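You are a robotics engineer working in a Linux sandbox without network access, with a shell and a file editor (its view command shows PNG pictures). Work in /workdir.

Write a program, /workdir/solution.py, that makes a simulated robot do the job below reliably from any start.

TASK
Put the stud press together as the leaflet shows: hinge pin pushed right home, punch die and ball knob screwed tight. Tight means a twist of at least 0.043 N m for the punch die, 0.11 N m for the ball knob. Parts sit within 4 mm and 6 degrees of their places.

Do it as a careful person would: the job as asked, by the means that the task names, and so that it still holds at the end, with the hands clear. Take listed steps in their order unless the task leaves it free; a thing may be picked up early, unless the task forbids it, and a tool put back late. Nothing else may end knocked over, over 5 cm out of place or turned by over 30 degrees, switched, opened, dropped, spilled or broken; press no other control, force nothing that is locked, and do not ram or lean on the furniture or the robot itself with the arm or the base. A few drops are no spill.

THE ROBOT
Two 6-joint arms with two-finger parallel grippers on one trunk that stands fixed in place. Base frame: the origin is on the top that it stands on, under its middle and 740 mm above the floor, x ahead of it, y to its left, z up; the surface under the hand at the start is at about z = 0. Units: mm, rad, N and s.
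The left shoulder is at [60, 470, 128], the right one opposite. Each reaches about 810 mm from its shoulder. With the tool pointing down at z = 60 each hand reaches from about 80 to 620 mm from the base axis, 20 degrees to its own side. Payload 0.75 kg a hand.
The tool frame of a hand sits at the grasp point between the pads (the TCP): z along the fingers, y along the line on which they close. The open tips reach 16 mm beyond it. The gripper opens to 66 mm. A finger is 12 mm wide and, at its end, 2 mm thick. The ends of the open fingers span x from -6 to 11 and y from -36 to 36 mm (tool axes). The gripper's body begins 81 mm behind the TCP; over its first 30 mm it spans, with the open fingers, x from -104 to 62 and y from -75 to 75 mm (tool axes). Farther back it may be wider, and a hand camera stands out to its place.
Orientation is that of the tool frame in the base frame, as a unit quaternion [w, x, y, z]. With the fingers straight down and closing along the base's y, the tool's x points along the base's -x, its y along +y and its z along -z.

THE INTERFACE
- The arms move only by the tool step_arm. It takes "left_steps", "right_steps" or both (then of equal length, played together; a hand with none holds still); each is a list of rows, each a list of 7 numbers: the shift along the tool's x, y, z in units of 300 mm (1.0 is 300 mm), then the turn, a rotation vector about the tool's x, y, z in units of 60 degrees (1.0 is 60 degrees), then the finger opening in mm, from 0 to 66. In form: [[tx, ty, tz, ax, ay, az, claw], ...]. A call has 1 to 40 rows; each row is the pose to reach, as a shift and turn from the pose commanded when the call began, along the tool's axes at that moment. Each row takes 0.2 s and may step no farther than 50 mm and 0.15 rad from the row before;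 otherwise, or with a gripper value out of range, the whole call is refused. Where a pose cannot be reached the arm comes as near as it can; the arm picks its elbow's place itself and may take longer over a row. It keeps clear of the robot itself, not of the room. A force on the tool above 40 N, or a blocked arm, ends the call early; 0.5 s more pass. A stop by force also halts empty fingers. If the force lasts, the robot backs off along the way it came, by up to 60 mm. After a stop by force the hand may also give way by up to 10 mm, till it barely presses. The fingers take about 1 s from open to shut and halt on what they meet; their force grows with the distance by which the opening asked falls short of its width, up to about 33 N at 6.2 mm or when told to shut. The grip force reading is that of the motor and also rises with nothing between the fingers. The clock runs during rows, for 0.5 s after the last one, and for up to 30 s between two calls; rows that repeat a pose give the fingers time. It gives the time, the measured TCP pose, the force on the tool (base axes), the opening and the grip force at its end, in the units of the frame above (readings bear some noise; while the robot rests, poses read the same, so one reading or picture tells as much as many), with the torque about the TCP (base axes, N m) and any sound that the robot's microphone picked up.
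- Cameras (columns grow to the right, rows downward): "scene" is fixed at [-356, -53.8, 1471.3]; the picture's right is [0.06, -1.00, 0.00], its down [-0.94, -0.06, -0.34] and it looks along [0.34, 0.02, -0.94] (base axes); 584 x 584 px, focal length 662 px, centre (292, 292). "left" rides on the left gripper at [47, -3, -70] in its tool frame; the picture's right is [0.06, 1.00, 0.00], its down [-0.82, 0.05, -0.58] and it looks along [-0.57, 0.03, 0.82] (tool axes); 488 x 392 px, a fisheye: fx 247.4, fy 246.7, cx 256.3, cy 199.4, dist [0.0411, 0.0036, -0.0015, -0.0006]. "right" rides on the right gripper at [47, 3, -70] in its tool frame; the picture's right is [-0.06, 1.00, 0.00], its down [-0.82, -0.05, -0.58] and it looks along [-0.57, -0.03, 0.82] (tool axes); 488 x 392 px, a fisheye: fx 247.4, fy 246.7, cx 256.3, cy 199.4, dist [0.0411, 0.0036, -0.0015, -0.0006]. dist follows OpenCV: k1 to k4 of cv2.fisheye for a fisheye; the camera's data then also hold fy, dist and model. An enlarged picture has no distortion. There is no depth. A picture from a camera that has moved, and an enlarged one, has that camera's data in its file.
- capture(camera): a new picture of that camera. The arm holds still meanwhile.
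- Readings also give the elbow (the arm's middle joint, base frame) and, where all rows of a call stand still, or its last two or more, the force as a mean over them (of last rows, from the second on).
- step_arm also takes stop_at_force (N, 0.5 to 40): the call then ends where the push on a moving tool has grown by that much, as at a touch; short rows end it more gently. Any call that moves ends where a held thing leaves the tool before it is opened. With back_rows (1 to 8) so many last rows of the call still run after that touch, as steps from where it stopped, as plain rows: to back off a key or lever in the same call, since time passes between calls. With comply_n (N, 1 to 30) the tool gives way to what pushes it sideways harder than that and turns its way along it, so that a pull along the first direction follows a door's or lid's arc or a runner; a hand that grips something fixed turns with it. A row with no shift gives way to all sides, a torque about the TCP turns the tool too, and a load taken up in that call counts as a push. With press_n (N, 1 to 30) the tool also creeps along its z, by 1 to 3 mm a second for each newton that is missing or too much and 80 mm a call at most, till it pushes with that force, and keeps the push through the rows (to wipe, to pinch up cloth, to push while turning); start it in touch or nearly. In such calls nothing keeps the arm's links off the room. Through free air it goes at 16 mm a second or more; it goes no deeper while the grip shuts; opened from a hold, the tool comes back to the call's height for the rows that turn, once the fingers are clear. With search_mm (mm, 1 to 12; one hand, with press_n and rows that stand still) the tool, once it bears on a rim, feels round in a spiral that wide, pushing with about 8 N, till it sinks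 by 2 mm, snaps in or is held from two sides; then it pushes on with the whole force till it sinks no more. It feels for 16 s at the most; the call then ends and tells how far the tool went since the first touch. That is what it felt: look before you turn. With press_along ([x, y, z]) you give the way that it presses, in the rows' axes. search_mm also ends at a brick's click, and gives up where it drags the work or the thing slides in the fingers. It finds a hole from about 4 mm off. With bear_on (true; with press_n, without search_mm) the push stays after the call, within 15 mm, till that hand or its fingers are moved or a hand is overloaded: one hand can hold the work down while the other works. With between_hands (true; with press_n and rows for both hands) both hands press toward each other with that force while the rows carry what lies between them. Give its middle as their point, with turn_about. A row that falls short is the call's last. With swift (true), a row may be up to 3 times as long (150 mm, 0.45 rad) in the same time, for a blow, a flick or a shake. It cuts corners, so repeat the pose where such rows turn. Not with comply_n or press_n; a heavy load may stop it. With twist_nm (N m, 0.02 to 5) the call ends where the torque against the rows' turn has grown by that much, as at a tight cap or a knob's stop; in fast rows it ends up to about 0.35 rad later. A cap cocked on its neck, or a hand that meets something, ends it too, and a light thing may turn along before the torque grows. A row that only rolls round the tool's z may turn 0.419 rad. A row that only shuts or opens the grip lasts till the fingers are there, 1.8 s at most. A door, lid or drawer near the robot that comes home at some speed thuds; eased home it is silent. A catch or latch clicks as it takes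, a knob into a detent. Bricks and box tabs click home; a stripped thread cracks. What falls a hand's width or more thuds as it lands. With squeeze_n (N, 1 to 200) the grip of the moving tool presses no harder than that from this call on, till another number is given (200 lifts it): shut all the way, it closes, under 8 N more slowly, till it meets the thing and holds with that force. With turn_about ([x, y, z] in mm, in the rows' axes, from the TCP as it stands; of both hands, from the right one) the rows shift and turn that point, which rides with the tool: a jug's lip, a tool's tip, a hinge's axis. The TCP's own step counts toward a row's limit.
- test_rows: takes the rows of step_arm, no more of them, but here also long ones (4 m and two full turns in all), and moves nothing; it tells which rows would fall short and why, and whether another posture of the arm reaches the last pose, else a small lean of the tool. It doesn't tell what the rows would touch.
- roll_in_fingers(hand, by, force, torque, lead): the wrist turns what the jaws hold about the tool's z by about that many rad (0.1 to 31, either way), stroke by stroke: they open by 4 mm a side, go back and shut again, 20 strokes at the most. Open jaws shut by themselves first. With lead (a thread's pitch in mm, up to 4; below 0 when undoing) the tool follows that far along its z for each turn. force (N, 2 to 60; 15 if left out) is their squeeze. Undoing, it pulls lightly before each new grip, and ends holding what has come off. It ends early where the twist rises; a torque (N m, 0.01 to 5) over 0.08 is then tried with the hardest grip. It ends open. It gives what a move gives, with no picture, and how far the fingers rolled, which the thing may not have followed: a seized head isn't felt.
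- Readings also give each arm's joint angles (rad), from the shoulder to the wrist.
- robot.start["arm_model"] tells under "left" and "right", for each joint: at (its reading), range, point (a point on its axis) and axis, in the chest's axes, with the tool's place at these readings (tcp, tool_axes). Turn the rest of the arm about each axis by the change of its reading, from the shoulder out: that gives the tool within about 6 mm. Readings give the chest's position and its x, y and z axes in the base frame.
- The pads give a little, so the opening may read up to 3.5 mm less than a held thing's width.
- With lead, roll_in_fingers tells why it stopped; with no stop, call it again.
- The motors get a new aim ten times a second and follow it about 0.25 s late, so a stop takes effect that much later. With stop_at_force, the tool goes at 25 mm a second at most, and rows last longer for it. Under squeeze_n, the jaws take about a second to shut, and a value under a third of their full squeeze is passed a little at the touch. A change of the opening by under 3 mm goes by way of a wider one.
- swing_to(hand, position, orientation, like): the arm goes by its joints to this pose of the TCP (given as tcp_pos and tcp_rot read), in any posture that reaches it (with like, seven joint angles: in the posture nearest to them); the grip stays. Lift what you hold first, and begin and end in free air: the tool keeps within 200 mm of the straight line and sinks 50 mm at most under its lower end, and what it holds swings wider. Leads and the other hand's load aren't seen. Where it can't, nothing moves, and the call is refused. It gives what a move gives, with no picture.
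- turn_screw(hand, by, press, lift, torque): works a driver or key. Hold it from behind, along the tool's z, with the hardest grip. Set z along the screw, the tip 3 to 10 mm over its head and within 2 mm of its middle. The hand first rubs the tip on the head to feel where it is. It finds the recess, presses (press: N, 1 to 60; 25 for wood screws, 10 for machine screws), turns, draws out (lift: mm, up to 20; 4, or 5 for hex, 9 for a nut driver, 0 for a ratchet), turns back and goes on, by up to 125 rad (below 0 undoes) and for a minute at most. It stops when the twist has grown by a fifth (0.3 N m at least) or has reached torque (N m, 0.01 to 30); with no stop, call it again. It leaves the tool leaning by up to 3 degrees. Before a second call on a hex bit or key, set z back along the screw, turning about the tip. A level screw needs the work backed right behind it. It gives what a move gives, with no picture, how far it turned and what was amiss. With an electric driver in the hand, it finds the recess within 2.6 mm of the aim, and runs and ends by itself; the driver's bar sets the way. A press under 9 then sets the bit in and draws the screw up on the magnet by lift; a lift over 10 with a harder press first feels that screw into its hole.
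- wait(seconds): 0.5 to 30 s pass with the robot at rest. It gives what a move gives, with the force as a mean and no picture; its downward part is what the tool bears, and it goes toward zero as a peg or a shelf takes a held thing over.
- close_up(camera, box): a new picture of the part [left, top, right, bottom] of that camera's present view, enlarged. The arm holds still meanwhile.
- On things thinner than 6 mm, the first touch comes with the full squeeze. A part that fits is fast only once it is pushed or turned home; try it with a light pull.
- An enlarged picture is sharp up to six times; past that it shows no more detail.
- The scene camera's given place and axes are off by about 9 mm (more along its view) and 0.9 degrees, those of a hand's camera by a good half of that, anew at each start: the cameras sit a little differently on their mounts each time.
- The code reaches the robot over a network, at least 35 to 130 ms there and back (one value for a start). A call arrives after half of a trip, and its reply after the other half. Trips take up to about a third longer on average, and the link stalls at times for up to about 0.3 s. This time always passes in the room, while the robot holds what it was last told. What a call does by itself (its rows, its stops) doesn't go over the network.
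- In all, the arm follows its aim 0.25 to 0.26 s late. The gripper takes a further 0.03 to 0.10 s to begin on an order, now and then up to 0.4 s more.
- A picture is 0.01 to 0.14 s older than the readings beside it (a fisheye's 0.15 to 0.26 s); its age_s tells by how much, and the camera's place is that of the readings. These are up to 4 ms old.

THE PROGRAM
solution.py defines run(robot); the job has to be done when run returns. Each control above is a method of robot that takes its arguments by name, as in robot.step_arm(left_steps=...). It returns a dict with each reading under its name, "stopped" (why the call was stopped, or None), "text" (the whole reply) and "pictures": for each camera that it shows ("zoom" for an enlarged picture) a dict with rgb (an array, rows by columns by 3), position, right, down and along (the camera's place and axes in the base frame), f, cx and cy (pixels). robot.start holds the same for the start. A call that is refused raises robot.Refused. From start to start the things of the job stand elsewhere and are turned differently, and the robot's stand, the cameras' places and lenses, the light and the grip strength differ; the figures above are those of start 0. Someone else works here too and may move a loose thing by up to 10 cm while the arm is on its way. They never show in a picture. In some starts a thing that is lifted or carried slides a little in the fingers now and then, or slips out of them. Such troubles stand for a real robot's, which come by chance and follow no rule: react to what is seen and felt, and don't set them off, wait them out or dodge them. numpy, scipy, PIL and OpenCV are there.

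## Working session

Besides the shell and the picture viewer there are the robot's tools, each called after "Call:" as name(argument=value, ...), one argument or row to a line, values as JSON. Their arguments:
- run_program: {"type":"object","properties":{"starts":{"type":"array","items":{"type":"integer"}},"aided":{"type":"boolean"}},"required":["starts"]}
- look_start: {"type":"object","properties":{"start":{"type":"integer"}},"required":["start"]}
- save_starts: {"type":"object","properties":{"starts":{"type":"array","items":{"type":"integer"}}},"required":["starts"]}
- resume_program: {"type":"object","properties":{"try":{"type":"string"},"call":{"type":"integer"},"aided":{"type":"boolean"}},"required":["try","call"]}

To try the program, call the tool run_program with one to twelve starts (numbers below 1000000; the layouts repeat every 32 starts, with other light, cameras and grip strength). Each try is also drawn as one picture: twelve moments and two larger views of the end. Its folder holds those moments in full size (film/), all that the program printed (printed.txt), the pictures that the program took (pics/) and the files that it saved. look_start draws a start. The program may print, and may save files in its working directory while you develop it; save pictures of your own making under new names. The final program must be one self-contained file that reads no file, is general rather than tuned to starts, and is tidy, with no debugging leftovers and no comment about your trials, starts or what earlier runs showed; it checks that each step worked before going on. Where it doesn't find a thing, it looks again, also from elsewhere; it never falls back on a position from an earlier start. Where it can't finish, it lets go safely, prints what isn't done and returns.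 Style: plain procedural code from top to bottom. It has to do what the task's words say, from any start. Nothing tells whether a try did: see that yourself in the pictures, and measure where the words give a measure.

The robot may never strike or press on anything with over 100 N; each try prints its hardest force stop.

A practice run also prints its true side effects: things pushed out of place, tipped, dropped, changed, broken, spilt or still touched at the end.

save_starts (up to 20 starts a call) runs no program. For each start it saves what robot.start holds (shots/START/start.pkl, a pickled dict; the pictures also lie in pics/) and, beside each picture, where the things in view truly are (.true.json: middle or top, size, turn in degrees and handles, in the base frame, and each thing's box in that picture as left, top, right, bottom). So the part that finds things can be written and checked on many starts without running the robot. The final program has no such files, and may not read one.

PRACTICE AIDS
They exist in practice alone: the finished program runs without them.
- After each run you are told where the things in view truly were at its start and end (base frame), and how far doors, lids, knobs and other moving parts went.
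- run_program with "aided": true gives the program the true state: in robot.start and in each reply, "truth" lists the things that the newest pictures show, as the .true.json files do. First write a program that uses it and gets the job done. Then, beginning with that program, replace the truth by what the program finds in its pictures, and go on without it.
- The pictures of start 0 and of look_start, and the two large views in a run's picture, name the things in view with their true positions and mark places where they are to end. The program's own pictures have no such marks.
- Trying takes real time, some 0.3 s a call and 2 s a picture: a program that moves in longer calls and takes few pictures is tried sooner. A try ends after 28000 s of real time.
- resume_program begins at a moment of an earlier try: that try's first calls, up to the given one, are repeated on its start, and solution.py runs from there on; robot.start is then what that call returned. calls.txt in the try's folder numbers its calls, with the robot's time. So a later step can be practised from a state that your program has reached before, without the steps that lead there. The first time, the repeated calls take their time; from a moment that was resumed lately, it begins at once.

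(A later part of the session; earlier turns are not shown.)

Call:
run_program(
  starts=[28,29,30,31,224,225,227,228,230,231,232,233],
)

```text
start 28: the program ran to its end; ended at 1350 s after 585 calls; force stops 0; side effects: none; picture: runs/055_start28/film.png
truly, at the start (base frame, mm): stud press frame middle [221.0, -1.0, 105.0], turned -78.0 degrees; cup die middle [150.0, 245.0, 46.0], turned -90.0 degrees; return spring middle [150.0, 175.0, 61.0], turned -90.0 degrees; ram middle [84.0, 160.0, 54.0], turned 107.0 degrees; press lever middle [189.0, -214.0, 23.0], turned -77.0 degrees; hinge pin middle [209.0, 122.0, 13.0], turned -9.0 degrees; punch die middle [100.0, 324.0, 15.0], turned -79.0 degrees; ball knob middle [13.0, -184.0, 16.0], turned 4.0 degrees; die tray middle [165.0, 210.0, 29.0], turned -90.0 degrees; stud press leaflet middle [463.0, 57.0, 133.0], turned -94.0 degrees; lever tray middle [178.0, -207.0, 9.0], turned -95.0 degrees
truly, at the end (base frame, mm): stud press frame middle [193.0, 9.0, 105.0], turned 40.0 degrees; cup die middle [215.0, -18.0, 35.0], turned -60.0 degrees; return spring middle [215.0, -18.0, 165.0], turned 81.0 degrees; ram middle [215.0, -18.0, 140.0], turned 173.0 degrees; press lever middle [241.0, -50.0, 229.0], turned 40.0 degrees; hinge pin middle [185.0, 26.0, 199.0], turned 130.0 degrees; punch die middle [215.0, -17.0, 85.0], turned 100.0 degrees; ball knob middle [310.0, -132.0, 265.0], turned 28.0 degrees; die tray middle [167.0, 212.0, 29.0], turned -91.0 degrees; lever tray middle [178.0, -207.0, 9.0], turned -95.0 degrees; stud press leaflet middle [463.0, 57.0, 133.0], turned -94.0 degrees
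The stud press is put together.

start 29: the program ran to its end; ended at 1564 s after 728 calls; force stops 0; side effects: none; picture: runs/055_start29/film.png
truly, at the start (base frame, mm): stud press frame middle [248.0, -2.0, 105.0], turned -178.0 degrees; cup die middle [157.0, 258.0, 46.0], turned -94.0 degrees; return spring middle [152.0, 188.0, 61.0], turned -94.0 degrees; ram middle [101.0, 36.0, 48.0], turned -8.0 degrees; press lever middle [169.0, -253.0, 23.0], turned -56.0 degrees; hinge pin middle [306.0, 167.0, 11.0], turned -103.0 degrees; punch die middle [95.0, 166.0, 21.0], turned -117.0 degrees; ball knob middle [128.0, -55.0, 16.0], turned -116.0 degrees; stud press leaflet middle [457.0, 44.0, 133.0], turned -93.0 degrees; die tray middle [169.0, 222.0, 29.0], turned -94.0 degrees; lever tray middle [156.0, -249.0, 9.0], turned -74.0 degrees
truly, at the end (base frame, mm): stud press frame middle [214.0, 22.0, 105.0], turned 37.0 degrees; cup die middle [235.0, -6.0, 35.0], turned 84.0 degrees; return spring middle [236.0, -7.0, 165.0], turned -53.0 degrees; ram middle [235.0, -6.0, 140.0], turned -9.0 degrees; press lever middle [260.0, -40.0, 229.0], turned 37.0 degrees; hinge pin middle [207.0, 39.0, 199.0], turned 127.0 degrees; punch die middle [235.0, -6.0, 85.0], turned -153.0 degrees; ball knob middle [324.0, -125.0, 265.0], turned -151.0 degrees; die tray middle [169.0, 222.0, 29.0], turned -94.0 degrees; lever tray middle [156.0, -249.0, 9.0], turned -74.0 degrees; stud press leaflet middle [457.0, 44.0, 133.0], turned -93.0 degrees
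The stud press is put together.

start 30: the program ran to its end; ended at 1337 s after 624 calls; force stops 1, the hardest at 40 N; side effects: none; picture: runs/055_start30/film.png
truly, at the start (base frame, mm): stud press frame middle [220.0, -24.0, 105.0], turned -92.0 degrees; cup die middle [143.0, 267.0, 46.0], turned -89.0 degrees; return spring middle [144.0, 197.0, 61.0], turned -89.0 degrees; ram middle [161.0, 117.0, 48.0], turned 71.0 degrees; press lever middle [155.0, -258.0, 23.0], turned -86.0 degrees; hinge pin middle [190.0, 109.0, 7.0], turned -137.0 degrees; punch die middle [98.0, 297.0, 21.0], turned -24.0 degrees; ball knob middle [86.0, -74.0, 16.0], turned 161.0 degrees; stud press leaflet middle [447.0, 54.0, 133.0], turned -87.0 degrees; die tray middle [159.0, 232.0, 29.0], turned -89.0 degrees; lever tray middle [146.0, -249.0, 9.0], turned -104.0 degrees
truly, at the end (base frame, mm): stud press frame middle [189.0, -4.0, 105.0], turned 40.0 degrees; cup die middle [212.0, -31.0, 35.0], turned 107.0 degrees; return spring middle [212.0, -31.0, 165.0], turned 93.0 degrees; ram middle [212.0, -31.0, 140.0], turned 44.0 degrees; press lever middle [239.0, -63.0, 229.0], turned 40.0 degrees; hinge pin middle [182.0, 13.0, 199.0], turned 130.0 degrees; punch die middle [212.0, -31.0, 85.0], turned -77.0 degrees; ball knob middle [308.0, -145.0, 266.0], turned -128.0 degrees; die tray middle [158.0, 233.0, 29.0], turned -89.0 degrees; lever tray middle [146.0, -249.0, 9.0], turned -104.0 degrees; stud press leaflet middle [447.0, 54.0, 133.0], turned -87.0 degrees
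The stud press is put together.

start 31: the program ran to its end; ended at 1331 s after 561 calls; force stops 0; side effects: none; picture: runs/055_start31/film.png
truly, at the start (base frame, mm): stud press frame middle [209.0, 8.0, 105.0], turned -101.0 degrees; cup die middle [150.0, 245.0, 46.0], turned -90.0 degrees; return spring middle [150.0, 175.0, 61.0], turned -90.0 degrees; ram middle [86.0, 115.0, 48.0], turned -109.0 degrees; press lever middle [188.0, -214.0, 23.0], turned -69.0 degrees; hinge pin middle [174.0, 123.0, 13.0], turned 17.0 degrees; punch die middle [0.0, 113.0, 15.0], turned 7.0 degrees; ball knob middle [-2.0, -144.0, 16.0], turned -170.0 degrees; stud press leaflet middle [461.0, -10.0, 133.0], turned -90.0 degrees; die tray middle [165.0, 210.0, 29.0], turned -90.0 degrees; lever tray middle [177.0, -208.0, 9.0], turned -86.0 degrees
truly, at the end (base frame, mm): stud press frame middle [172.0, 8.0, 105.0], turned 41.0 degrees; cup die middle [195.0, -19.0, 35.0], turned 113.0 degrees; return spring middle [195.0, -19.0, 165.0], turned -1.0 degrees; ram middle [195.0, -19.0, 140.0], turned -120.0 degrees; press lever middle [223.0, -50.0, 229.0], turned 42.0 degrees; hinge pin middle [164.0, 25.0, 199.0], turned 131.0 degrees; punch die middle [195.0, -18.0, 85.0], turned 68.0 degrees; ball knob middle [294.0, -129.0, 265.0], turned -127.0 degrees; die tray middle [164.0, 212.0, 29.0], turned -90.0 degrees; lever tray middle [177.0, -208.0, 9.0], turned -86.0 degrees; stud press leaflet middle [461.0, -10.0, 133.0], turned -90.0 degrees
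The stud press is put together.

start 224: the program ran to its end; ended at 1653 s after 704 calls; force stops 0; side effects: none; picture: runs/055_start224/film.png
truly, at the start (base frame, mm): stud press frame middle [172.0, 24.0, 105.0], turned -98.0 degrees; cup die middle [100.0, 295.0, 46.0], turned -90.0 degrees; return spring middle [100.0, 225.0, 61.0], turned -90.0 degrees; ram middle [-11.0, 99.0, 48.0], turned 8.0 degrees; press lever middle [138.0, -178.0, 23.0], turned -77.0 degrees; hinge pin middle [160.0, 144.0, 7.0], turned 156.0 degrees; punch die middle [44.0, 302.0, 21.0], turned -42.0 degrees; ball knob middle [-62.0, -168.0, 15.0], turned 93.0 degrees; die tray middle [115.0, 260.0, 29.0], turned -90.0 degrees; stud press leaflet middle [403.0, 102.0, 133.0], turned -90.0 degrees
truly, at the end (base frame, mm): stud press frame middle [186.0, 25.0, 105.0], turned 44.0 degrees; cup die middle [210.0, 1.0, 35.0], turned -78.0 degrees; return spring middle [212.0, 1.0, 165.0], turned -133.0 degrees; ram middle [211.0, 0.0, 140.0], turned 151.0 degrees; press lever middle [241.0, -29.0, 229.0], turned 45.0 degrees; hinge pin middle [177.0, 42.0, 199.0], turned -45.0 degrees; punch die middle [211.0, 0.0, 85.0], turned 146.0 degrees; ball knob middle [316.0, -104.0, 265.0], turned -158.0 degrees; die tray middle [115.0, 260.0, 29.0], turned -90.0 degrees; stud press leaflet middle [403.0, 102.0, 133.0], turned -90.0 degrees; lever tray middle [127.0, -170.0, 9.0], turned -95.0 degrees
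The stud press is put together.

start 225: the program ran to its end; ended at 1407 s after 601 calls; force stops 0; side effects: none; picture: runs/055_start225/film.png
truly, at the start (base frame, mm): stud press frame middle [184.0, -27.0, 105.0], turned -87.0 degrees; cup die middle [180.0, 288.0, 46.0], turned -85.0 degrees; return spring middle [187.0, 219.0, 61.0], turned -85.0 degrees; ram middle [39.0, 261.0, 48.0], turned 15.0 degrees; press lever middle [194.0, -217.0, 23.0], turned -72.0 degrees; hinge pin middle [194.0, 58.0, 7.0], turned -98.0 degrees; punch die middle [103.0, 302.0, 21.0], turned -75.0 degrees; ball knob middle [-14.0, -104.0, 16.0], turned 12.0 degrees; stud press leaflet middle [462.0, 24.0, 133.0], turned -89.0 degrees; die tray middle [198.0, 255.0, 29.0], turned -85.0 degrees; lever tray middle [183.0, -211.0, 9.0], turned -90.0 degrees
truly, at the end (base frame, mm): stud press frame middle [211.0, 2.0, 105.0], turned 41.0 degrees; cup die middle [234.0, -24.0, 35.0], turned -106.0 degrees; return spring middle [235.0, -24.0, 165.0], turned 102.0 degrees; ram middle [234.0, -24.0, 140.0], turned 135.0 degrees; press lever middle [263.0, -55.0, 229.0], turned 42.0 degrees; hinge pin middle [203.0, 19.0, 199.0], turned 132.0 degrees; punch die middle [234.0, -24.0, 85.0], turned 106.0 degrees; ball knob middle [335.0, -134.0, 265.0], turned -44.0 degrees; die tray middle [199.0, 254.0, 29.0], turned -85.0 degrees; lever tray middle [183.0, -211.0, 9.0], turned -90.0 degrees; stud press leaflet middle [462.0, 24.0, 133.0], turned -89.0 degrees
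The stud press is put together.

start 227: the program ran to its end; ended at 1447 s after 618 calls; force stops 0; side effects: none; picture: runs/055_start227/film.png
truly, at the start (base frame, mm): stud press frame middle [227.0, -16.0, 105.0], turned -93.0 degrees; cup die middle [144.0, 261.0, 46.0], turned -93.0 degrees; return spring middle [141.0, 191.0, 61.0], turned -93.0 degrees; ram middle [89.0, 139.0, 48.0], turned -67.0 degrees; press lever middle [190.0, -204.0, 23.0], turned -67.0 degrees; hinge pin middle [255.0, 87.0, 7.0], turned 120.0 degrees; punch die middle [98.0, 192.0, 21.0], turned 105.0 degrees; ball knob middle [-17.0, -257.0, 16.0], turned 74.0 degrees; stud press leaflet middle [451.0, -32.0, 133.0], turned -89.0 degrees; die tray middle [157.0, 225.0, 29.0], turned -93.0 degrees; lever tray middle [179.0, -198.0, 9.0], turned -85.0 degrees
truly, at the end (base frame, mm): stud press frame middle [198.0, 7.0, 105.0], turned 39.0 degrees; cup die middle [220.0, -20.0, 35.0], turned -100.0 degrees; return spring middle [221.0, -21.0, 165.0], turned 94.0 degrees; ram middle [220.0, -20.0, 140.0], turned -18.0 degrees; press lever middle [247.0, -52.0, 229.0], turned 40.0 degrees; hinge pin middle [191.0, 24.0, 199.0], turned -51.0 degrees; punch die middle [220.0, -20.0, 85.0], turned 11.0 degrees; ball knob middle [316.0, -134.0, 265.0], turned 120.0 degrees; die tray middle [158.0, 228.0, 29.0], turned -93.0 degrees; lever tray middle [179.0, -198.0, 9.0], turned -85.0 degrees; stud press leaflet middle [451.0, -32.0, 133.0], turned -89.0 degrees
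Setback: the pin slipped out of the left hand
The stud press is put together.

start 228: the program ran to its end; ended at 1329 s after 601 calls; force stops 0; side effects: none; picture: runs/055_start228/film.png
truly, at the start (base frame, mm): stud press frame middle [178.0, -10.0, 105.0], turned 110.0 degrees; cup die middle [150.0, 245.0, 46.0], turned -90.0 degrees; return spring middle [150.0, 175.0, 61.0], turned -90.0 degrees; ram middle [-3.0, 139.0, 48.0], turned 59.0 degrees; press lever middle [200.0, -251.0, 23.0], turned -70.0 degrees; hinge pin middle [197.0, 91.0, 7.0], turned -116.0 degrees; punch die middle [152.0, 321.0, 15.0], turned 99.0 degrees; ball knob middle [23.0, -80.0, 16.0], turned -112.0 degrees; stud press leaflet middle [461.0, 14.0, 133.0], turned -92.0 degrees; die tray middle [165.0, 210.0, 29.0], turned -90.0 degrees; lever tray middle [188.0, -245.0, 9.0], turned -87.0 degrees
truly, at the end (base frame, mm): stud press frame middle [167.0, -24.0, 105.0], turned 41.0 degrees; cup die middle [190.0, -51.0, 35.0], turned 108.0 degrees; return spring middle [190.0, -51.0, 165.0], turned 116.0 degrees; ram middle [190.0, -51.0, 140.0], turned 0.0 degrees; press lever middle [218.0, -82.0, 229.0], turned 41.0 degrees; hinge pin middle [159.0, -7.0, 199.0], turned 131.0 degrees; punch die middle [190.0, -51.0, 85.0], turned 92.0 degrees; ball knob middle [288.0, -162.0, 265.0], turned 99.0 degrees; lever tray middle [188.0, -245.0, 9.0], turned -87.0 degrees; die tray middle [164.0, 212.0, 29.0], turned -90.0 degrees; stud press leaflet middle [461.0, 14.0, 133.0], turned -92.0 degrees
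The stud press is put together.

start 230: the program ran to its end; ended at 1678 s after 739 calls; force stops 0; side effects: none; picture: runs/055_start230/film.png
truly, at the start (base frame, mm): stud press frame middle [209.0, -1.0, 105.0], turned 92.0 degrees; cup die middle [149.0, 267.0, 46.0], turned -94.0 degrees; return spring middle [144.0, 197.0, 61.0], turned -94.0 degrees; ram middle [142.0, 141.0, 48.0], turned 79.0 degrees; press lever middle [194.0, -239.0, 23.0], turned -78.0 degrees; hinge pin middle [188.0, 162.0, 13.0], turned -86.0 degrees; punch die middle [75.0, 109.0, 15.0], turned -179.0 degrees; ball knob middle [-13.0, -94.0, 16.0], turned 119.0 degrees; stud press leaflet middle [461.0, -12.0, 133.0], turned -89.0 degrees; die tray middle [161.0, 231.0, 29.0], turned -94.0 degrees; lever tray middle [184.0, -231.0, 9.0], turned -95.0 degrees
truly, at the end (base frame, mm): stud press frame middle [197.0, -13.0, 105.0], turned 42.0 degrees; cup die middle [221.0, -39.0, 35.0], turned 101.0 degrees; return spring middle [221.0, -40.0, 165.0], turned 144.0 degrees; ram middle [221.0, -40.0, 140.0], turned 61.0 degrees; press lever middle [249.0, -70.0, 229.0], turned 43.0 degrees; hinge pin middle [189.0, 3.0, 199.0], turned -48.0 degrees; punch die middle [221.0, -40.0, 85.0], turned -176.0 degrees; ball knob middle [321.0, -148.0, 265.0], turned 49.0 degrees; die tray middle [161.0, 232.0, 29.0], turned -94.0 degrees; lever tray middle [184.0, -231.0, 9.0], turned -95.0 degrees; stud press leaflet middle [461.0, -12.0, 133.0], turned -89.0 degrees
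Setback: the pin slipped out of the left hand
Setback: the fingers missed the pin
Setback: the pin slipped out of the left hand
The stud press is put together.

start 231: the program ran to its end; ended at 1272 s after 554 calls; force stops 0; side effects: none; picture: runs/055_start231/film.png
truly, at the start (base frame, mm): stud press frame middle [235.0, -1.0, 105.0], turned -95.0 degrees; cup die middle [150.0, 245.0, 46.0], turned -90.0 degrees; return spring middle [150.0, 175.0, 61.0], turned -90.0 degrees; ram middle [287.0, 224.0, 48.0], turned 97.0 degrees; press lever middle [193.0, -212.0, 23.0], turned -79.0 degrees; hinge pin middle [280.0, 114.0, 7.0], turned 123.0 degrees; punch die middle [39.0, 169.0, 15.0], turned -63.0 degrees; ball knob middle [-1.0, -93.0, 16.0], turned 20.0 degrees; stud press leaflet middle [460.0, -52.0, 133.0], turned -93.0 degrees; die tray middle [165.0, 210.0, 29.0], turned -90.0 degrees; lever tray middle [182.0, -204.0, 9.0], turned -96.0 degrees
truly, at the end (base frame, mm): stud press frame middle [176.0, 12.0, 105.0], turned 40.0 degrees; cup die middle [198.0, -15.0, 35.0], turned -82.0 degrees; return spring middle [197.0, -16.0, 165.0], turned -14.0 degrees; ram middle [198.0, -16.0, 140.0], turned 118.0 degrees; press lever middle [225.0, -48.0, 229.0], turned 40.0 degrees; hinge pin middle [168.0, 28.0, 199.0], turned 130.0 degrees; punch die middle [198.0, -15.0, 85.0], turned -33.0 degrees; ball knob middle [293.0, -130.0, 265.0], turned -129.0 degrees; die tray middle [165.0, 210.0, 29.0], turned -90.0 degrees; lever tray middle [182.0, -204.0, 9.0], turned -96.0 degrees; stud press leaflet middle [460.0, -52.0, 133.0], turned -93.0 degrees
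The stud press is put together.

start 232: the program ran to its end; ended at 1394 s after 658 calls; force stops 0; side effects: none; picture: runs/055_start232/film.png
truly, at the start (base frame, mm): stud press frame middle [215.0, 7.0, 105.0], turned -96.0 degrees; cup die middle [148.0, 245.0, 46.0], turned -89.0 degrees; return spring middle [149.0, 175.0, 61.0], turned -89.0 degrees; ram middle [128.0, 120.0, 48.0], turned -81.0 degrees; press lever middle [162.0, -271.0, 23.0], turned -59.0 degrees; hinge pin middle [186.0, 143.0, 13.0], turned 86.0 degrees; punch die middle [180.0, 405.0, 15.0], turned -123.0 degrees; ball knob middle [13.0, -102.0, 16.0], turned -113.0 degrees; stud press leaflet middle [447.0, -21.0, 133.0], turned -91.0 degrees; die tray middle [164.0, 210.0, 29.0], turned -89.0 degrees; lever tray middle [150.0, -267.0, 9.0], turned -77.0 degrees
truly, at the end (base frame, mm): stud press frame middle [175.0, 2.0, 105.0], turned 40.0 degrees; cup die middle [198.0, -25.0, 35.0], turned -73.0 degrees; return spring middle [198.0, -25.0, 165.0], turned 104.0 degrees; ram middle [198.0, -25.0, 140.0], turned 154.0 degrees; press lever middle [225.0, -57.0, 229.0], turned 41.0 degrees; hinge pin middle [168.0, 18.0, 199.0], turned 130.0 degrees; punch die middle [198.0, -25.0, 85.0], turned -27.0 degrees; ball knob middle [294.0, -138.0, 265.0], turned -162.0 degrees; die tray middle [165.0, 214.0, 29.0], turned -90.0 degrees; lever tray middle [150.0, -267.0, 9.0], turned -77.0 degrees; stud press leaflet middle [447.0, -21.0, 133.0], turned -91.0 degrees
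The stud press is put together.

start 233: the program ran to its end; ended at 1306 s after 582 calls; force stops 0; side effects: none; picture: runs/055_start233/film.png
truly, at the start (base frame, mm): stud press frame middle [149.0, 8.0, 105.0], turned 153.0 degrees; cup die middle [84.0, 269.0, 46.0], turned -85.0 degrees; return spring middle [90.0, 199.0, 61.0], turned -85.0 degrees; ram middle [27.0, 168.0, 54.0], turned -159.0 degrees; press lever middle [98.0, -259.0, 23.0], turned -82.0 degrees; hinge pin middle [262.0, 198.0, 7.0], turned -40.0 degrees; punch die middle [-1.0, 266.0, 21.0], turned 160.0 degrees; ball knob middle [-1.0, -179.0, 22.0], turned -100.0 degrees; die tray middle [102.0, 235.0, 29.0], turned -85.0 degrees; lever tray middle [88.0, -250.0, 9.0], turned -100.0 degrees; stud press leaflet middle [414.0, 41.0, 133.0], turned -89.0 degrees
truly, at the end (base frame, mm): stud press frame middle [185.0, -6.0, 105.0], turned 40.0 degrees; cup die middle [208.0, -33.0, 35.0], turned -64.0 degrees; return spring middle [207.0, -33.0, 165.0], turned 132.0 degrees; ram middle [207.0, -33.0, 140.0], turned -86.0 degrees; press lever middle [235.0, -65.0, 229.0], turned 40.0 degrees; hinge pin middle [177.0, 11.0, 199.0], turned 131.0 degrees; punch die middle [207.0, -33.0, 85.0], turned -48.0 degrees; ball knob middle [304.0, -146.0, 265.0], turned -9.0 degrees; die tray middle [104.0, 236.0, 29.0], turned -85.0 degrees; lever tray middle [88.0, -250.0, 9.0], turned -100.0 degrees; stud press leaflet middle [414.0, 41.0, 133.0], turned -89.0 degrees
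The stud press is put together.
```

```bash
cd /workdir && cat > /tmp/chk.py <<'E'
import numpy as np,sys
# start: frame x,y,yaw ; cup ; spring ; ram ; punch ; lever(x,y,z,yaw) ; pin ; knob
D=eval(open(sys.argv[1]).read())
for s,(f,*parts) in D.items():
    a=np.radians(f[2]-90); F=np.array([np.cos(a),np.sin(a)]); L=np.array([-F[1],F[0]]); o=np.array(f[:2])+35*F
    print(s,' '.join(f"{n}({(np.array(p[:2])-o)@F:.1f},{(np.array(p[:2])-o)@L:.1f},{p[2]})" for n,p in zip('cup spr ram pun lev pin knob'.split(),parts)))
E
cat > /tmp/d55.txt <<'E'
{28:[(193,9,40),(215,-18,35),(215,-18,165),(215,-18,140),(215,-17,85),(241,-50,229),(185,26,199),(310,-132,265)],
29:[(214,22,37),(235,-6,35),(236,-7,165),(235,-6,140),(235,-6,85),(260,-40,229),(207,39,199),(324,-125,265)],
30:[(189,-4,40),(212,-31,35),(212,-31,165),(212,-31,140),(212,-31,85),(239,-63,229),(182,13,199),(308,-145,266)],
31:[(172,8,41),(195,-19,35),(195,-19,165),(195,-19,140),(195,-18,85),(223,-50,229),(164,25,199),(294,-129,265)],
224:[(186,25,44),(210,1,35),(212,1,165),(211,0,140),(211,0,85),(241,-29,229),(177,42,199),(316,-104,265)],
225:[(211,2,41),(234,-24,35),(235,-24,165),(234,-24,140),(234,-24,85),(263,-55,229),(203,19,199),(335,-134,265)],
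227:[(198,7,39),(220,-20,35),(221,-21,165),(220,-20,140),(220,-20,85),(247,-52,229),(191,24,199),(316,-134,265)],
228:[(167,-24,41),(190,-51,35),(190,-51,165),(190,-51,140),(190,-51,85),(218,-82,229),(159,-7,199),(288,-162,265)],
230:[(197,-13,42),(221,-39,35),(221,-40,165),(221,-40,140),(221,-40,85),(249,-70,229),(189,3,199),(321,-148,265)],
231:[(176,12,40),(198,-15,35),(197,-16,165),(198,-16,140),(198,-15,85),(225,-48,229),(168,28,199),(293,-130,265)],
232:[(175,2,40),(198,-25,35),(198,-25,165),(198,-25,140),(198,-25,85),(225,-57,229),(168,18,199),(294,-138,265)],
233:[(185,-6,40),(208,-33,35),(207,-33,165),(207,-33,140),(207,-33,85),(235,-65,229),(177,11,199),(304,-146,265)]}
E
python3 /tmp/chk.py /tmp/d55.txt; ls runs/055_start30; grep -v "step_arm$\|capture$\|close_up$" runs/055_start30/calls.txt | head; for s in 28 29 30 31 224 225 227 228 230 231 232 233; do cat runs/055_start$s/printed.txt; done
```

```text
28 cup(-0.2,-0.5,35) spr(-0.2,-0.5,165) ram(-0.2,-0.5,140) pun(-0.9,0.1,85) lev(41.1,-1.2,229) pin(-53.2,4.8,199) knob(148.2,-1.0,265)
29 cup(-0.0,-0.1,35) spr(1.4,0.1,165) ram(-0.0,-0.1,140) pun(-0.0,-0.1,85) lev(42.2,-0.6,229) pin(-52.8,4.6,199) knob(148.6,-0.6,265)
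30 cup(0.5,0.3,35) spr(0.5,0.3,165) ram(0.5,0.3,140) pun(0.5,0.3,85) lev(42.3,0.4,229) pin(-52.5,5.6,199) knob(149.5,0.5,266)
31 cup(0.5,-0.4,35) spr(0.5,-0.4,165) ram(0.5,-0.4,140) pun(-0.3,0.3,85) lev(42.2,0.4,229) pin(-53.1,5.1,199) knob(148.4,2.2,265)
224 cup(-1.1,0.6,35) spr(0.3,2.0,165) ram(0.3,0.6,140) pun(0.3,0.6,85) lev(42.1,2.1,229) pin(-53.5,5.3,199) knob(148.1,3.9,265)
225 cup(-0.3,0.3,35) spr(0.4,1.1,165) ram(-0.3,0.3,140) pun(-0.3,0.3,85) lev(42.1,1.8,229) pin(-53.1,5.1,199) knob(149.0,4.4,265)
227 cup(-0.2,0.1,35) spr(1.2,0.3,165) ram(-0.2,0.1,140) pun(-0.2,0.1,85) lev(41.7,1.0,229) pin(-52.6,5.3,199) knob(148.8,3.0,265)
228 cup(0.5,-0.4,35) spr(0.5,-0.4,165) ram(0.5,-0.4,140) pun(0.5,-0.4,85) lev(42.2,0.4,229) pin(-53.1,5.1,199) knob(148.5,0.8,265)
230 cup(0.4,0.4,35) spr(1.1,-0.2,165) ram(1.1,-0.2,140) pun(1.1,-0.2,85) lev(42.2,0.5,229) pin(-52.2,4.8,199) knob(148.3,1.8,265)
231 cup(-0.2,-0.5,35) spr(-0.1,-1.9,165) ram(0.6,-1.1,140) pun(-0.2,-0.5,85) lev(42.5,-1.0,229) pin(-52.4,4.2,199) knob(149.0,-1.6,265)
232 cup(0.5,0.3,35) spr(0.5,0.3,165) ram(0.5,0.3,140) pun(0.5,0.3,85) lev(42.3,0.4,229) pin(-51.8,4.9,199) knob(148.7,1.2,265)
233 cup(0.5,0.3,35) spr(-0.2,-0.5,165) ram(-0.2,-0.5,140) pun(-0.2,-0.5,85) lev(42.3,0.4,229) pin(-53.2,4.8,199) knob(148.7,1.2,265)
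calls.txt
film
film.png
pics
printed.txt
solution.py
The stud press is put together.
The stud press is put together.
The stud press is put together.
The stud press is put together.
The stud press is put together.
The stud press is put together.
Setback: the pin slipped out of the left hand
The stud press is put together.
The stud press is put together.
Setback: the pin slipped out of the left hand
Setback: the fingers missed the pin
Setback: the pin slipped out of the left hand
The stud press is put together.
The stud press is put together.
The stud press is put together.
The stud press is put together.
```

View /workdir/runs/055_start30/film.png

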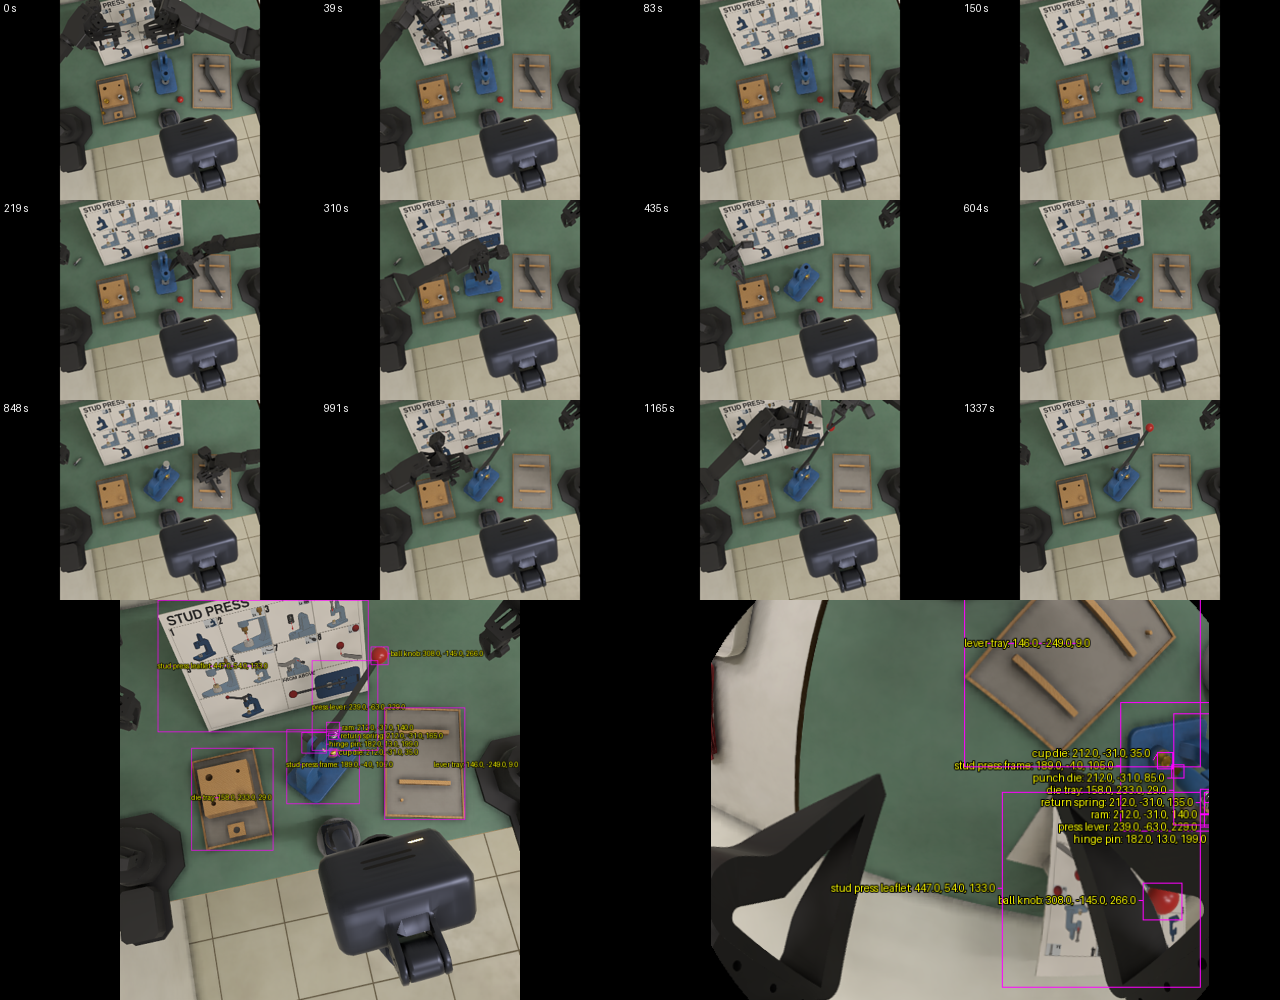

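```bash
cd /workdir && for d in runs/054_* runs/053_*; do echo "== $d"; grep -E "lever_sway|^\[.*\] +knob TRUE|swung" $d/log.txt | cut -c1-200; done 2>/dev/null | head -150; cat dev/core.py; cat dev/tools.py
```

```text
== runs/054_start130
[511 1137s]  swung TRUE [316.0, -146.0, 269.0] in frame [153.5, 0.4, 269.0] yaw -106.0 tilt 61 tcp [155.4, -0.2, 267.7]
[596 1344s]  lever_sway [0.3, [147.6, 0.3, 265.2], 'TRUE [313.0, -141.0, 265.0] in frame [147.8, 1.4, 265.0] yaw -106.0 tilt 61']
[616 1389s]     knob TRUE [313.0, -141.0, 265.0] in frame [147.8, 1.4, 265.0] yaw -106.0 tilt 61
== runs/054_start140
[407 950s]  swung TRUE [311.0, -121.0, 270.0] in frame [153.2, -1.3, 270.0] yaw -166.0 tilt 61 tcp [153.5, 1.0, 268.3]
[493 1155s]  lever_sway [0.27, [146.9, 0.3, 265.9], 'TRUE [309.0, -116.0, 266.0] in frame [148.1, 0.4, 266.0] yaw -166.0 tilt 61']
[511 1197s]     knob TRUE [310.0, -115.0, 265.0] in frame [148.0, 1.8, 265.0] yaw -165.0 tilt 61
== runs/054_start143
[538 1083s]  swung TRUE [299.0, -154.0, 269.0] in frame [153.6, 0.6, 269.0] yaw 177.0 tilt 61 tcp [154.9, 2.3, 269.3]
[606 1256s]  lever_sway [0.61, [147.2, 0.6, 264.6], 'TRUE [296.0, -149.0, 265.0] in frame [147.8, 1.0, 265.0] yaw 177.0 tilt 61']
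[624 1295s]     knob TRUE [296.0, -149.0, 265.0] in frame [147.8, 1.0, 265.0] yaw 178.0 tilt 61
== runs/054_start37
[508 1124s]  swung TRUE [323.0, -117.0, 269.0] in frame [153.7, 0.9, 269.0] yaw 130.0 tilt 61 tcp [154.5, 0.8, 268.6]
[597 1334s]  lever_sway [3.68, [147.7, 3.7, 265.0], 'TRUE [322.0, -111.0, 265.0] in frame [148.5, 4.0, 265.0] yaw 131.0 tilt 61']
[608 1352s]  swung TRUE [319.0, -113.0, 265.0] in frame [148.1, 0.4, 265.0] yaw 130.0 tilt 61 tcp [150.0, 0.6, 264.8]
[615 1365s]  lever_sway [0.28, [147.3, 0.3, 265.2], 'TRUE [320.0, -112.0, 265.0] in frame [148.0, 1.8, 265.0] yaw 130.0 tilt 61']
[635 1420s]     knob TRUE [321.0, -111.0, 265.0] in frame [147.8, 3.2, 265.0] yaw 130.0 tilt 61
== runs/054_start43
[527 1158s]  swung TRUE [297.0, -135.0, 268.0] in frame [154.6, -1.2, 268.0] yaw 68.0 tilt 61 tcp [156.0, 1.1, 267.7]
[615 1369s]  lever_sway [0.95, [147.9, -1.0, 264.3], 'TRUE [293.0, -131.0, 265.0] in frame [149.0, -1.6, 265.0] yaw 68.0 tilt 61']
[632 1406s]     knob TRUE [294.0, -131.0, 265.0] in frame [149.6, -0.9, 265.0] yaw 68.0 tilt 61
== runs/054_start45
[492 1125s]  swung TRUE [328.0, -153.0, 269.0] in frame [154.0, -1.9, 269.0] yaw 146.0 tilt 61 tcp [156.0, -2.4, 270.0]
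[582 1337s]  lever_sway [0.95, [147.5, -1.0, 264.9], 'TRUE [326.0, -147.0, 265.0] in frame [148.1, 0.4, 265.0] yaw 145.0 tilt 61']
[603 1396s]     knob TRUE [327.0, -147.0, 265.0] in frame [148.7, 1.2, 265.0] yaw 146.0 tilt 61
== runs/054_start46
[583 1328s]  swung TRUE [321.0, -144.0, 269.0] in frame [154.1, -3.3, 269.0] yaw -134.0 tilt 61 tcp [154.8, -1.4, 267.8]
[654 1517s]  lever_sway [0.4, [147.4, 0.4, 265.0], 'TRUE [319.0, -139.0, 265.0] in frame [149.0, -1.6, 265.0] yaw -133.0 tilt 61']
[674 1558s]     knob TRUE [319.0, -139.0, 265.0] in frame [149.0, -1.6, 265.0] yaw -133.0 tilt 61
== runs/054_start48
[464 1085s]  swung TRUE [274.0, -129.0, 269.0] in frame [153.7, 1.1, 269.0] yaw 45.0 tilt 61 tcp [153.9, -1.9, 267.0]
[537 1272s]  lever_sway [1.12, [148.0, 1.1, 264.7], 'TRUE [272.0, -124.0, 265.0] in frame [148.5, 2.6, 265.0] yaw 46.0 tilt 61']
[556 1332s]     knob TRUE [272.0, -124.0, 265.0] in frame [148.5, 2.6, 265.0] yaw 46.0 tilt 61
== runs/054_start49
[724 1571s]  swung TRUE [320.0, -154.0, 269.0] in frame [154.0, -1.9, 269.0] yaw 130.0 tilt 61 tcp [155.8, 0.5, 269.5]
[806 1761s]  lever_sway [1.02, [147.5, 1.0, 264.8], 'TRUE [318.0, -148.0, 265.0] in frame [148.1, 0.4, 265.0] yaw 130.0 tilt 61']
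[825 1820s]     knob TRUE [318.0, -148.0, 265.0] in frame [148.1, 0.4, 265.0] yaw 130.0 tilt 61
== runs/054_start50
[567 1252s]  swung TRUE [306.0, -132.0, 268.0] in frame [155.4, -1.8, 268.0] yaw -149.0 tilt 66 tcp [157.1, -3.1, 268.9]
[653 1459s]  lever_sway [1.67, [146.9, 1.7, 265.2], 'TRUE [304.0, -124.0, 265.0] in frame [148.0, 1.8, 265.0] yaw -172.0 tilt 61']
[672 1505s]     knob TRUE [305.0, -124.0, 265.0] in frame [148.6, 2.6, 265.0] yaw -172.0 tilt 61
== runs/054_start52
[517 1091s]  swung TRUE [301.0, -152.0, 269.0] in frame [154.3, -6.1, 269.0] yaw 48.0 tilt 61 tcp [158.0, -3.8, 268.1]
[592 1280s]  lever_sway [1.48, [146.8, -1.5, 265.3], 'TRUE [300.0, -145.0, 266.0] in frame [148.3, -2.4, 266.0] yaw 49.0 tilt 61']
[610 1316s]     knob TRUE [300.0, -145.0, 265.0] in frame [148.3, -2.4, 265.0] yaw 49.0 tilt 61
== runs/054_start58
[479 1077s]  swung TRUE [299.0, -151.0, 269.0] in frame [154.6, -1.2, 269.0] yaw 24.0 tilt 61 tcp [156.5, -0.8, 269.3]
[560 1280s]  lever_sway [5.04, [147.6, -5.0, 265.1], 'TRUE [293.0, -148.0, 265.0] in frame [148.5, -3.8, 265.0] yaw 23.0 tilt 61']
[568 1295s]  swung TRUE [296.0, -146.0, 265.0] in frame [148.9, -0.2, 265.0] yaw 25.0 tilt 61 tcp [150.2, 0.5, 265.4]
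[575 1312s]  lever_sway [0.65, [146.9, -0.6, 265.0], 'TRUE [296.0, -145.0, 265.0] in frame [148.1, 0.4, 265.0] yaw 25.0 tilt 61']
[593 1362s]     knob TRUE [296.0, -146.0, 265.0] in frame [148.9, -0.2, 265.0] yaw 24.0 tilt 61
== runs/053_start16
[639 1130s]     knob TRUE [38.0, -126.0, 22.0] in frame [-4.5, -193.5, 22.0] yaw -89.0 tilt 0
== runs/053_start17
[578 1316s]  swung TRUE [317.0, -147.0, 269.0] in frame [154.4, -1.6, 269.0] yaw 127.0 tilt 61 tcp [157.1, -1.1, 270.8]
[665 1524s]  lever_sway [0.04, [147.2, -0.0, 265.0], 'TRUE [314.0, -142.0, 265.0] in frame [148.6, -0.6, 265.0] yaw 127.0 tilt 61']
[687 1584s]     knob TRUE [315.0, -141.0, 265.0] in frame [148.5, 0.8, 265.0] yaw 127.0 tilt 61
== runs/053_start18
[831 1849s]  swung TRUE [298.0, -149.0, 268.0] in frame [154.1, -0.0, 268.0] yaw 44.0 tilt 62 tcp [152.9, -1.6, 269.3]
[956 2123s]  lever_sway [3.37, [147.0, -3.4, 264.8], 'TRUE [292.0, -147.0, 266.0] in frame [148.8, -3.4, 266.0] yaw 42.0 tilt 61']
[965 2136s]  swung TRUE [294.0, -145.0, 265.0] in frame [148.5, -0.6, 265.0] yaw 43.0 tilt 61 tcp [149.4, -1.1, 265.5]
[972 2153s]  lever_sway [0.11, [147.2, -0.1, 264.7], 'TRUE [294.0, -145.0, 265.0] in frame [148.5, -0.6, 265.0] yaw 43.0 tilt 61']
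[990 2212s]     knob TRUE [294.0, -145.0, 265.0] in frame [148.5, -0.6, 265.0] yaw 43.0 tilt 61
== runs/053_start19
[496 1088s]  swung TRUE [299.0, -149.0, 269.0] in frame [154.4, -1.6, 269.0] yaw -142.0 tilt 61 tcp [155.2, 1.1, 268.7]
[581 1297s]  lever_sway [0.87, [148.0, -0.9, 264.5], 'TRUE [295.0, -144.0, 266.0] in frame [148.0, -1.4, 266.0] yaw -142.0 tilt 61']
[602 1345s]     knob TRUE [296.0, -144.0, 265.0] in frame [148.6, -0.6, 265.0] yaw -142.0 tilt 61
== runs/053_start20
[900 2824s]     knob TRUE [-18.0, -203.0, 16.0] in frame [-7.9, -285.1, 16.0] yaw 11.0 tilt 0
== runs/053_start21
[516 1127s]  swung TRUE [302.0, -148.0, 269.0] in frame [154.4, -1.6, 269.0] yaw -28.0 tilt 61 tcp [154.9, -0.4, 269.2]
[637 1390s]  lever_sway [3.09, [147.1, 3.1, 264.6], 'TRUE [302.0, -139.0, 265.0] in frame [147.6, 4.3, 265.0] yaw -27.0 tilt 61']
[645 1409s]  swung TRUE [300.0, -141.0, 266.0] in frame [147.8, 1.4, 266.0] yaw -27.0 tilt 61 tcp [150.9, 1.2, 262.5]
[653 1428s]  lever_sway [0.18, [147.1, 0.2, 265.0], 'TRUE [300.0, -141.0, 265.0] in frame [147.8, 1.4, 265.0] yaw -28.0 tilt 61']
[673 1473s]     knob TRUE [302.0, -140.0, 265.0] in frame [148.3, 3.6, 265.0] yaw -27.0 tilt 61
== runs/053_start22
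[501 1099s]  swung TRUE [293.0, -161.0, 269.0] in frame [153.4, 0.8, 269.0] yaw -27.0 tilt 61 tcp [154.3, -1.4, 269.7]
[577 1297s]  lever_sway [2.83, [147.8, 2.8, 264.9], 'TRUE [293.0, -155.0, 265.0] in frame [148.6, 4.4, 265.0] yaw -26.0 tilt 61']
[587 1314s]  swung TRUE [292.0, -155.0, 266.0] in frame [148.0, 3.6, 266.0] yaw -28.0 tilt 61 tcp [151.2, 1.0, 266.2]
[594 1330s]  lever_sway [0.16, [147.7, 0.2, 263.9], 'TRUE [291.0, -156.0, 265.0] in frame [148.2, 2.2, 265.0] yaw -27.0 tilt 61']
[614 1375s]     knob TRUE [292.0, -155.0, 265.0] in frame [148.0, 3.6, 265.0] yaw -26.0 tilt 61
== runs/053_start23
[554 1292s]  swung TRUE [328.0, -166.0, 269.0] in frame [154.6, -0.9, 269.0] yaw -157.0 tilt 61 tcp [153.6, -0.3, 268.5]
[625 1503s]  lever_sway [4.57, [147.0, -4.6, 264.5], 'TRUE [321.0, -164.0, 265.0] in frame [148.7, -5.2, 265.0] yaw -158.0 tilt 61']
[636 1522s]  swung TRUE [325.0, -161.0, 265.0] in frame [148.8, -0.2, 265.0] yaw -156.0 tilt 61 tcp [149.6, 1.0, 265.9]
[643 1536s]  lever_sway [0.45, [147.1, 0.5, 264.3], 'TRUE [325.0, -161.0, 265.0] in frame [148.8, -0.2, 265.0] yaw -156.0 tilt 61']
[663 1581s]     knob TRUE [325.0, -161.0, 265.0] in frame [148.8, -0.2, 265.0] yaw -156.0 tilt 61
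== runs/053_start24
[468 1044s]  swung TRUE [301.0, -150.0, 269.0] in frame [155.4, -1.8, 269.0] yaw 68.0 tilt 61 tcp [156.7, -1.4, 269.0]
[551 1249s]  lever_sway [2.99, [147.4, 3.0, 265.2], 'TRUE [300.0, -143.0, 265.0] in frame [149.4, 1.9, 265.0] yaw 69.0 tilt 61']
[561 1268s]  swung TRUE [298.0, -144.0, 265.0] in frame [148.9, -0.2, 265.0] yaw 68.0 tilt 61 tcp [151.1, 0.0, 264.8]
[569 1290s]  lever_sway [1.2, [147.4, 1.2, 264.8], 'TRUE [298.0, -144.0, 265.0] in frame [148.9, -0.2, 265.0] yaw 68.0 tilt 61']
[588 1332s]     knob TRUE [299.0, -143.0, 265.0] in frame [148.7, 1.2, 265.0] yaw 69.0 tilt 61
== runs/053_start25
[513 1125s]  swung TRUE [303.0, -133.0, 269.0] in frame [153.5, 0.4, 269.0] yaw 26.0 tilt 61 tcp [157.0, 0.9, 269.4]
[604 1334s]  lever_sway [5.03, [147.2, -5.0, 264.9], 'TRUE [297.0, -132.0, 265.0] in frame [148.8, -3.4, 265.0] yaw 25.0 tilt 61']
[612 1350s]  swung TRUE [301.0, -129.0, 265.0] in frame [149.2, 1.5, 265.0] yaw 26.0 tilt 61 tcp [150.1, 1.6, 264.5]
[619 1364s]  lever_sway [0.55, [147.8, -0.6, 264.8], 'TRUE [300.0, -129.0, 265.0] in frame [148.5, 0.8, 265.0] yaw 26.0 tilt 61']
[637 1414s]     knob TRUE [300.0, -129.0, 265.0] in frame [148.5, 0.8, 265.0] yaw 26.0 tilt 61
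== runs/053_start26
[589 1192s]  swung TRUE [312.0, -166.0, 269.0] in frame [154.7, -1.0, 269.0] yaw -137.0 tilt 61 tcp [157.1, -0.6, 269.4]
[669 1397s]  lever_sway [0.29, [147.8, -0.3, 264.2], 'TRUE [309.0, -161.0, 265.0] in frame [148.9, -0.6, 265.0] yaw -137.0 tilt 61']
[689 1443s]     knob TRUE [309.0, -161.0, 265.0] in frame [148.9, -0.6, 265.0] yaw -137.0 tilt 61
== runs/053_start27
[494 1081s]  swung TRUE [297.0, -142.0, 269.0] in frame [155.3, -0.4, 269.0] yaw 37.0 tilt 61 tcp [153.3, -0.7, 267.2]
[576 1286s]  lever_sway [0.31, [147.4, 0.3, 264.8], 'TRUE [295.0, -136.0, 265.0] in frame [149.4, 1.9, 265.0] yaw 38.0 tilt 61']
[594 1339s]     knob TRUE [295.0, -136.0, 265.0] in frame [149.4, 1.9, 265.0] yaw 38.0 tilt 61
import glob,pickle,sys,time,os,json
for _f in sorted(glob.glob('/workdir/src/[a-z]_*.py')): exec(compile(open(_f).read(),_f,'exec'))
exec(open('/workdir/dev/tools.py').read())
def load(run,n=None,state=True):
    if n is None: return [load(run,int(f[-8:-4]),False) for f in sorted(glob.glob(f'/workdir/runs/{run}/views/*.pkl'))]
    v=pickle.load(open(f'/workdir/runs/{run}/views/{n:04d}.pkl','rb')); v['raw']=v['rgb']; v['rgb']=balanced(v['rgb'],list(v['arms'][v['hand']].get('greens',[])))
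    if state: setstate(v)
    return v
def setstate(v):
    for h in HANDS: vars(arms[h]).update(v['arms'][h])
    world.clear(); world.update(v['world'])
def setcp(run,tag):
    d=pickle.load(open(f'/workdir/runs/{run}/cp_{tag}.pkl','rb'))
    for h in HANDS: vars(arms[h]).update(d['arms'][h])
    world.clear(); world.update(d['world']); vars(survey).update(d['survey']); mounted[:]=d.get('mounted',[])
    if 'job' in globals(): vars(job).update(d['job'])
    if int(run[:3])<=15:
        for g in survey.sightings: g['pose']=g['pose']@shift(0,0,-1.8)
        adjust()
    return d
def tframe(v): t=v['truth']['frame']; return standing(*t['centre'][:2],0,(t['yaw']-90)*DEG)@inv(FRAME_MIDDLE)
def label(im,t): cv2.putText(im,str(t),(4,16),0,0.55,(0,255,255),2); return im
def logged(run):
    V={v['n']:v for v in load(run)}; out={}
    for l in open(f'/workdir/runs/{run}/log.txt'):
        w=l.split()
        if len(w)>3 and w[3]=='sweep': out.setdefault(w[2],[]).append(V[int(w[0][1:])])
        if len(w)>3 and w[2]=='close': out.setdefault(w[3],[]).append(V[int(w[0][1:])])
    return out
def pic(v,sc=1,t=''): return label(cv2.resize(np.clip(v['rgb'],0,255).astype(np.uint8)[...,::-1].copy(),None,fx=sc,fy=sc,interpolation=cv2.INTER_AREA),t)
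import pickle,os,time
np.set_printoptions(precision=2,suppress=True,linewidth=170)
def draw(view,camera,items,sc=1,found=True,scr=()):
    im=np.clip(view['rgb'],0,255).astype(np.uint8)[...,::-1].copy(); im=cv2.resize(im,None,fx=sc,fy=sc,interpolation=cv2.INTER_CUBIC)
    for model,T in items:
        P,_,_=contour(model,apply(inv(T),camera[:3,3])); uv=project(view,apply(inv(camera)@T,P))
        if found:
            m,r,s,e=edge_terms(view,camera,model,T,3,scr)
            for u in e[s>0.15]: cv2.circle(im,tuple(np.round(((u+.5)*sc-.5)*8).astype(int)),6,(0,255,0),-1,cv2.LINE_AA,3)
        for u in uv[in_picture(view,uv)]: cv2.circle(im,tuple(np.round(((u+.5)*sc-.5)*8).astype(int)),5,(0,0,255),-1,cv2.LINE_AA,3)
    return im
def sheet(ims,cols,fn='/tmp/m.png'):
    h=max(i.shape[0] for i in ims); w=max(i.shape[1] for i in ims); W=np.zeros((h*((len(ims)+cols-1)//cols),w*cols,3),np.uint8)
    for k,i in enumerate(ims): W[k//cols*h:k//cols*h+i.shape[0],k%cols*w:k%cols*w+i.shape[1]]=i
    cv2.imwrite(fn,W)
def toview(pic): return dict(rgb=cv2.GaussianBlur(pic['rgb'].astype(np.float32),(0,0),0.6),lens={k:v for k,v in pic.items() if k!='rgb'})
def campose(pic): return pose(np.stack([pic['right'],pic['down'],pic['along']],1),pic['position'])
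def rect(view,C,O,U,V,ur,vr,sc=4,grid=10):
    u=np.arange(ur[0],ur[1],1/sc); v=np.arange(vr[1],vr[0],-1/sc); uu,vv=np.meshgrid(u,v)
    X=np.array(O)+uu[...,None]*np.array(U)+vv[...,None]*np.array(V)
    m=project(view,apply(inv(C),X)).astype(np.float32); im=cv2.remap(np.clip(view['rgb'],0,255).astype(np.uint8)[...,::-1].copy(),m,None,cv2.INTER_CUBIC)
    o=im.copy()
    for g in range(int(np.ceil(ur[0]/grid))*grid,int(ur[1]),grid):
        x=int((g-ur[0])*sc); cv2.line(o,(x,0),(x,9999),(0,255,255),1)
        if g%(2*grid)==0: [cv2.putText(i,str(g),(x+2,12),0,0.4,(0,0,255),1) for i in (im,o)]
    for g in range(int(np.ceil(vr[0]/grid))*grid,int(vr[1]),grid):
        y=int((vr[1]-g)*sc); cv2.line(o,(0,y),(9999,y),(0,255,255),1)
        if g%(2*grid)==0: [cv2.putText(i,str(g),(2,y-2),0,0.4,(0,0,255),1) for i in (im,o)]
    return cv2.addWeighted(im,0.75,o,0.25,0)
```

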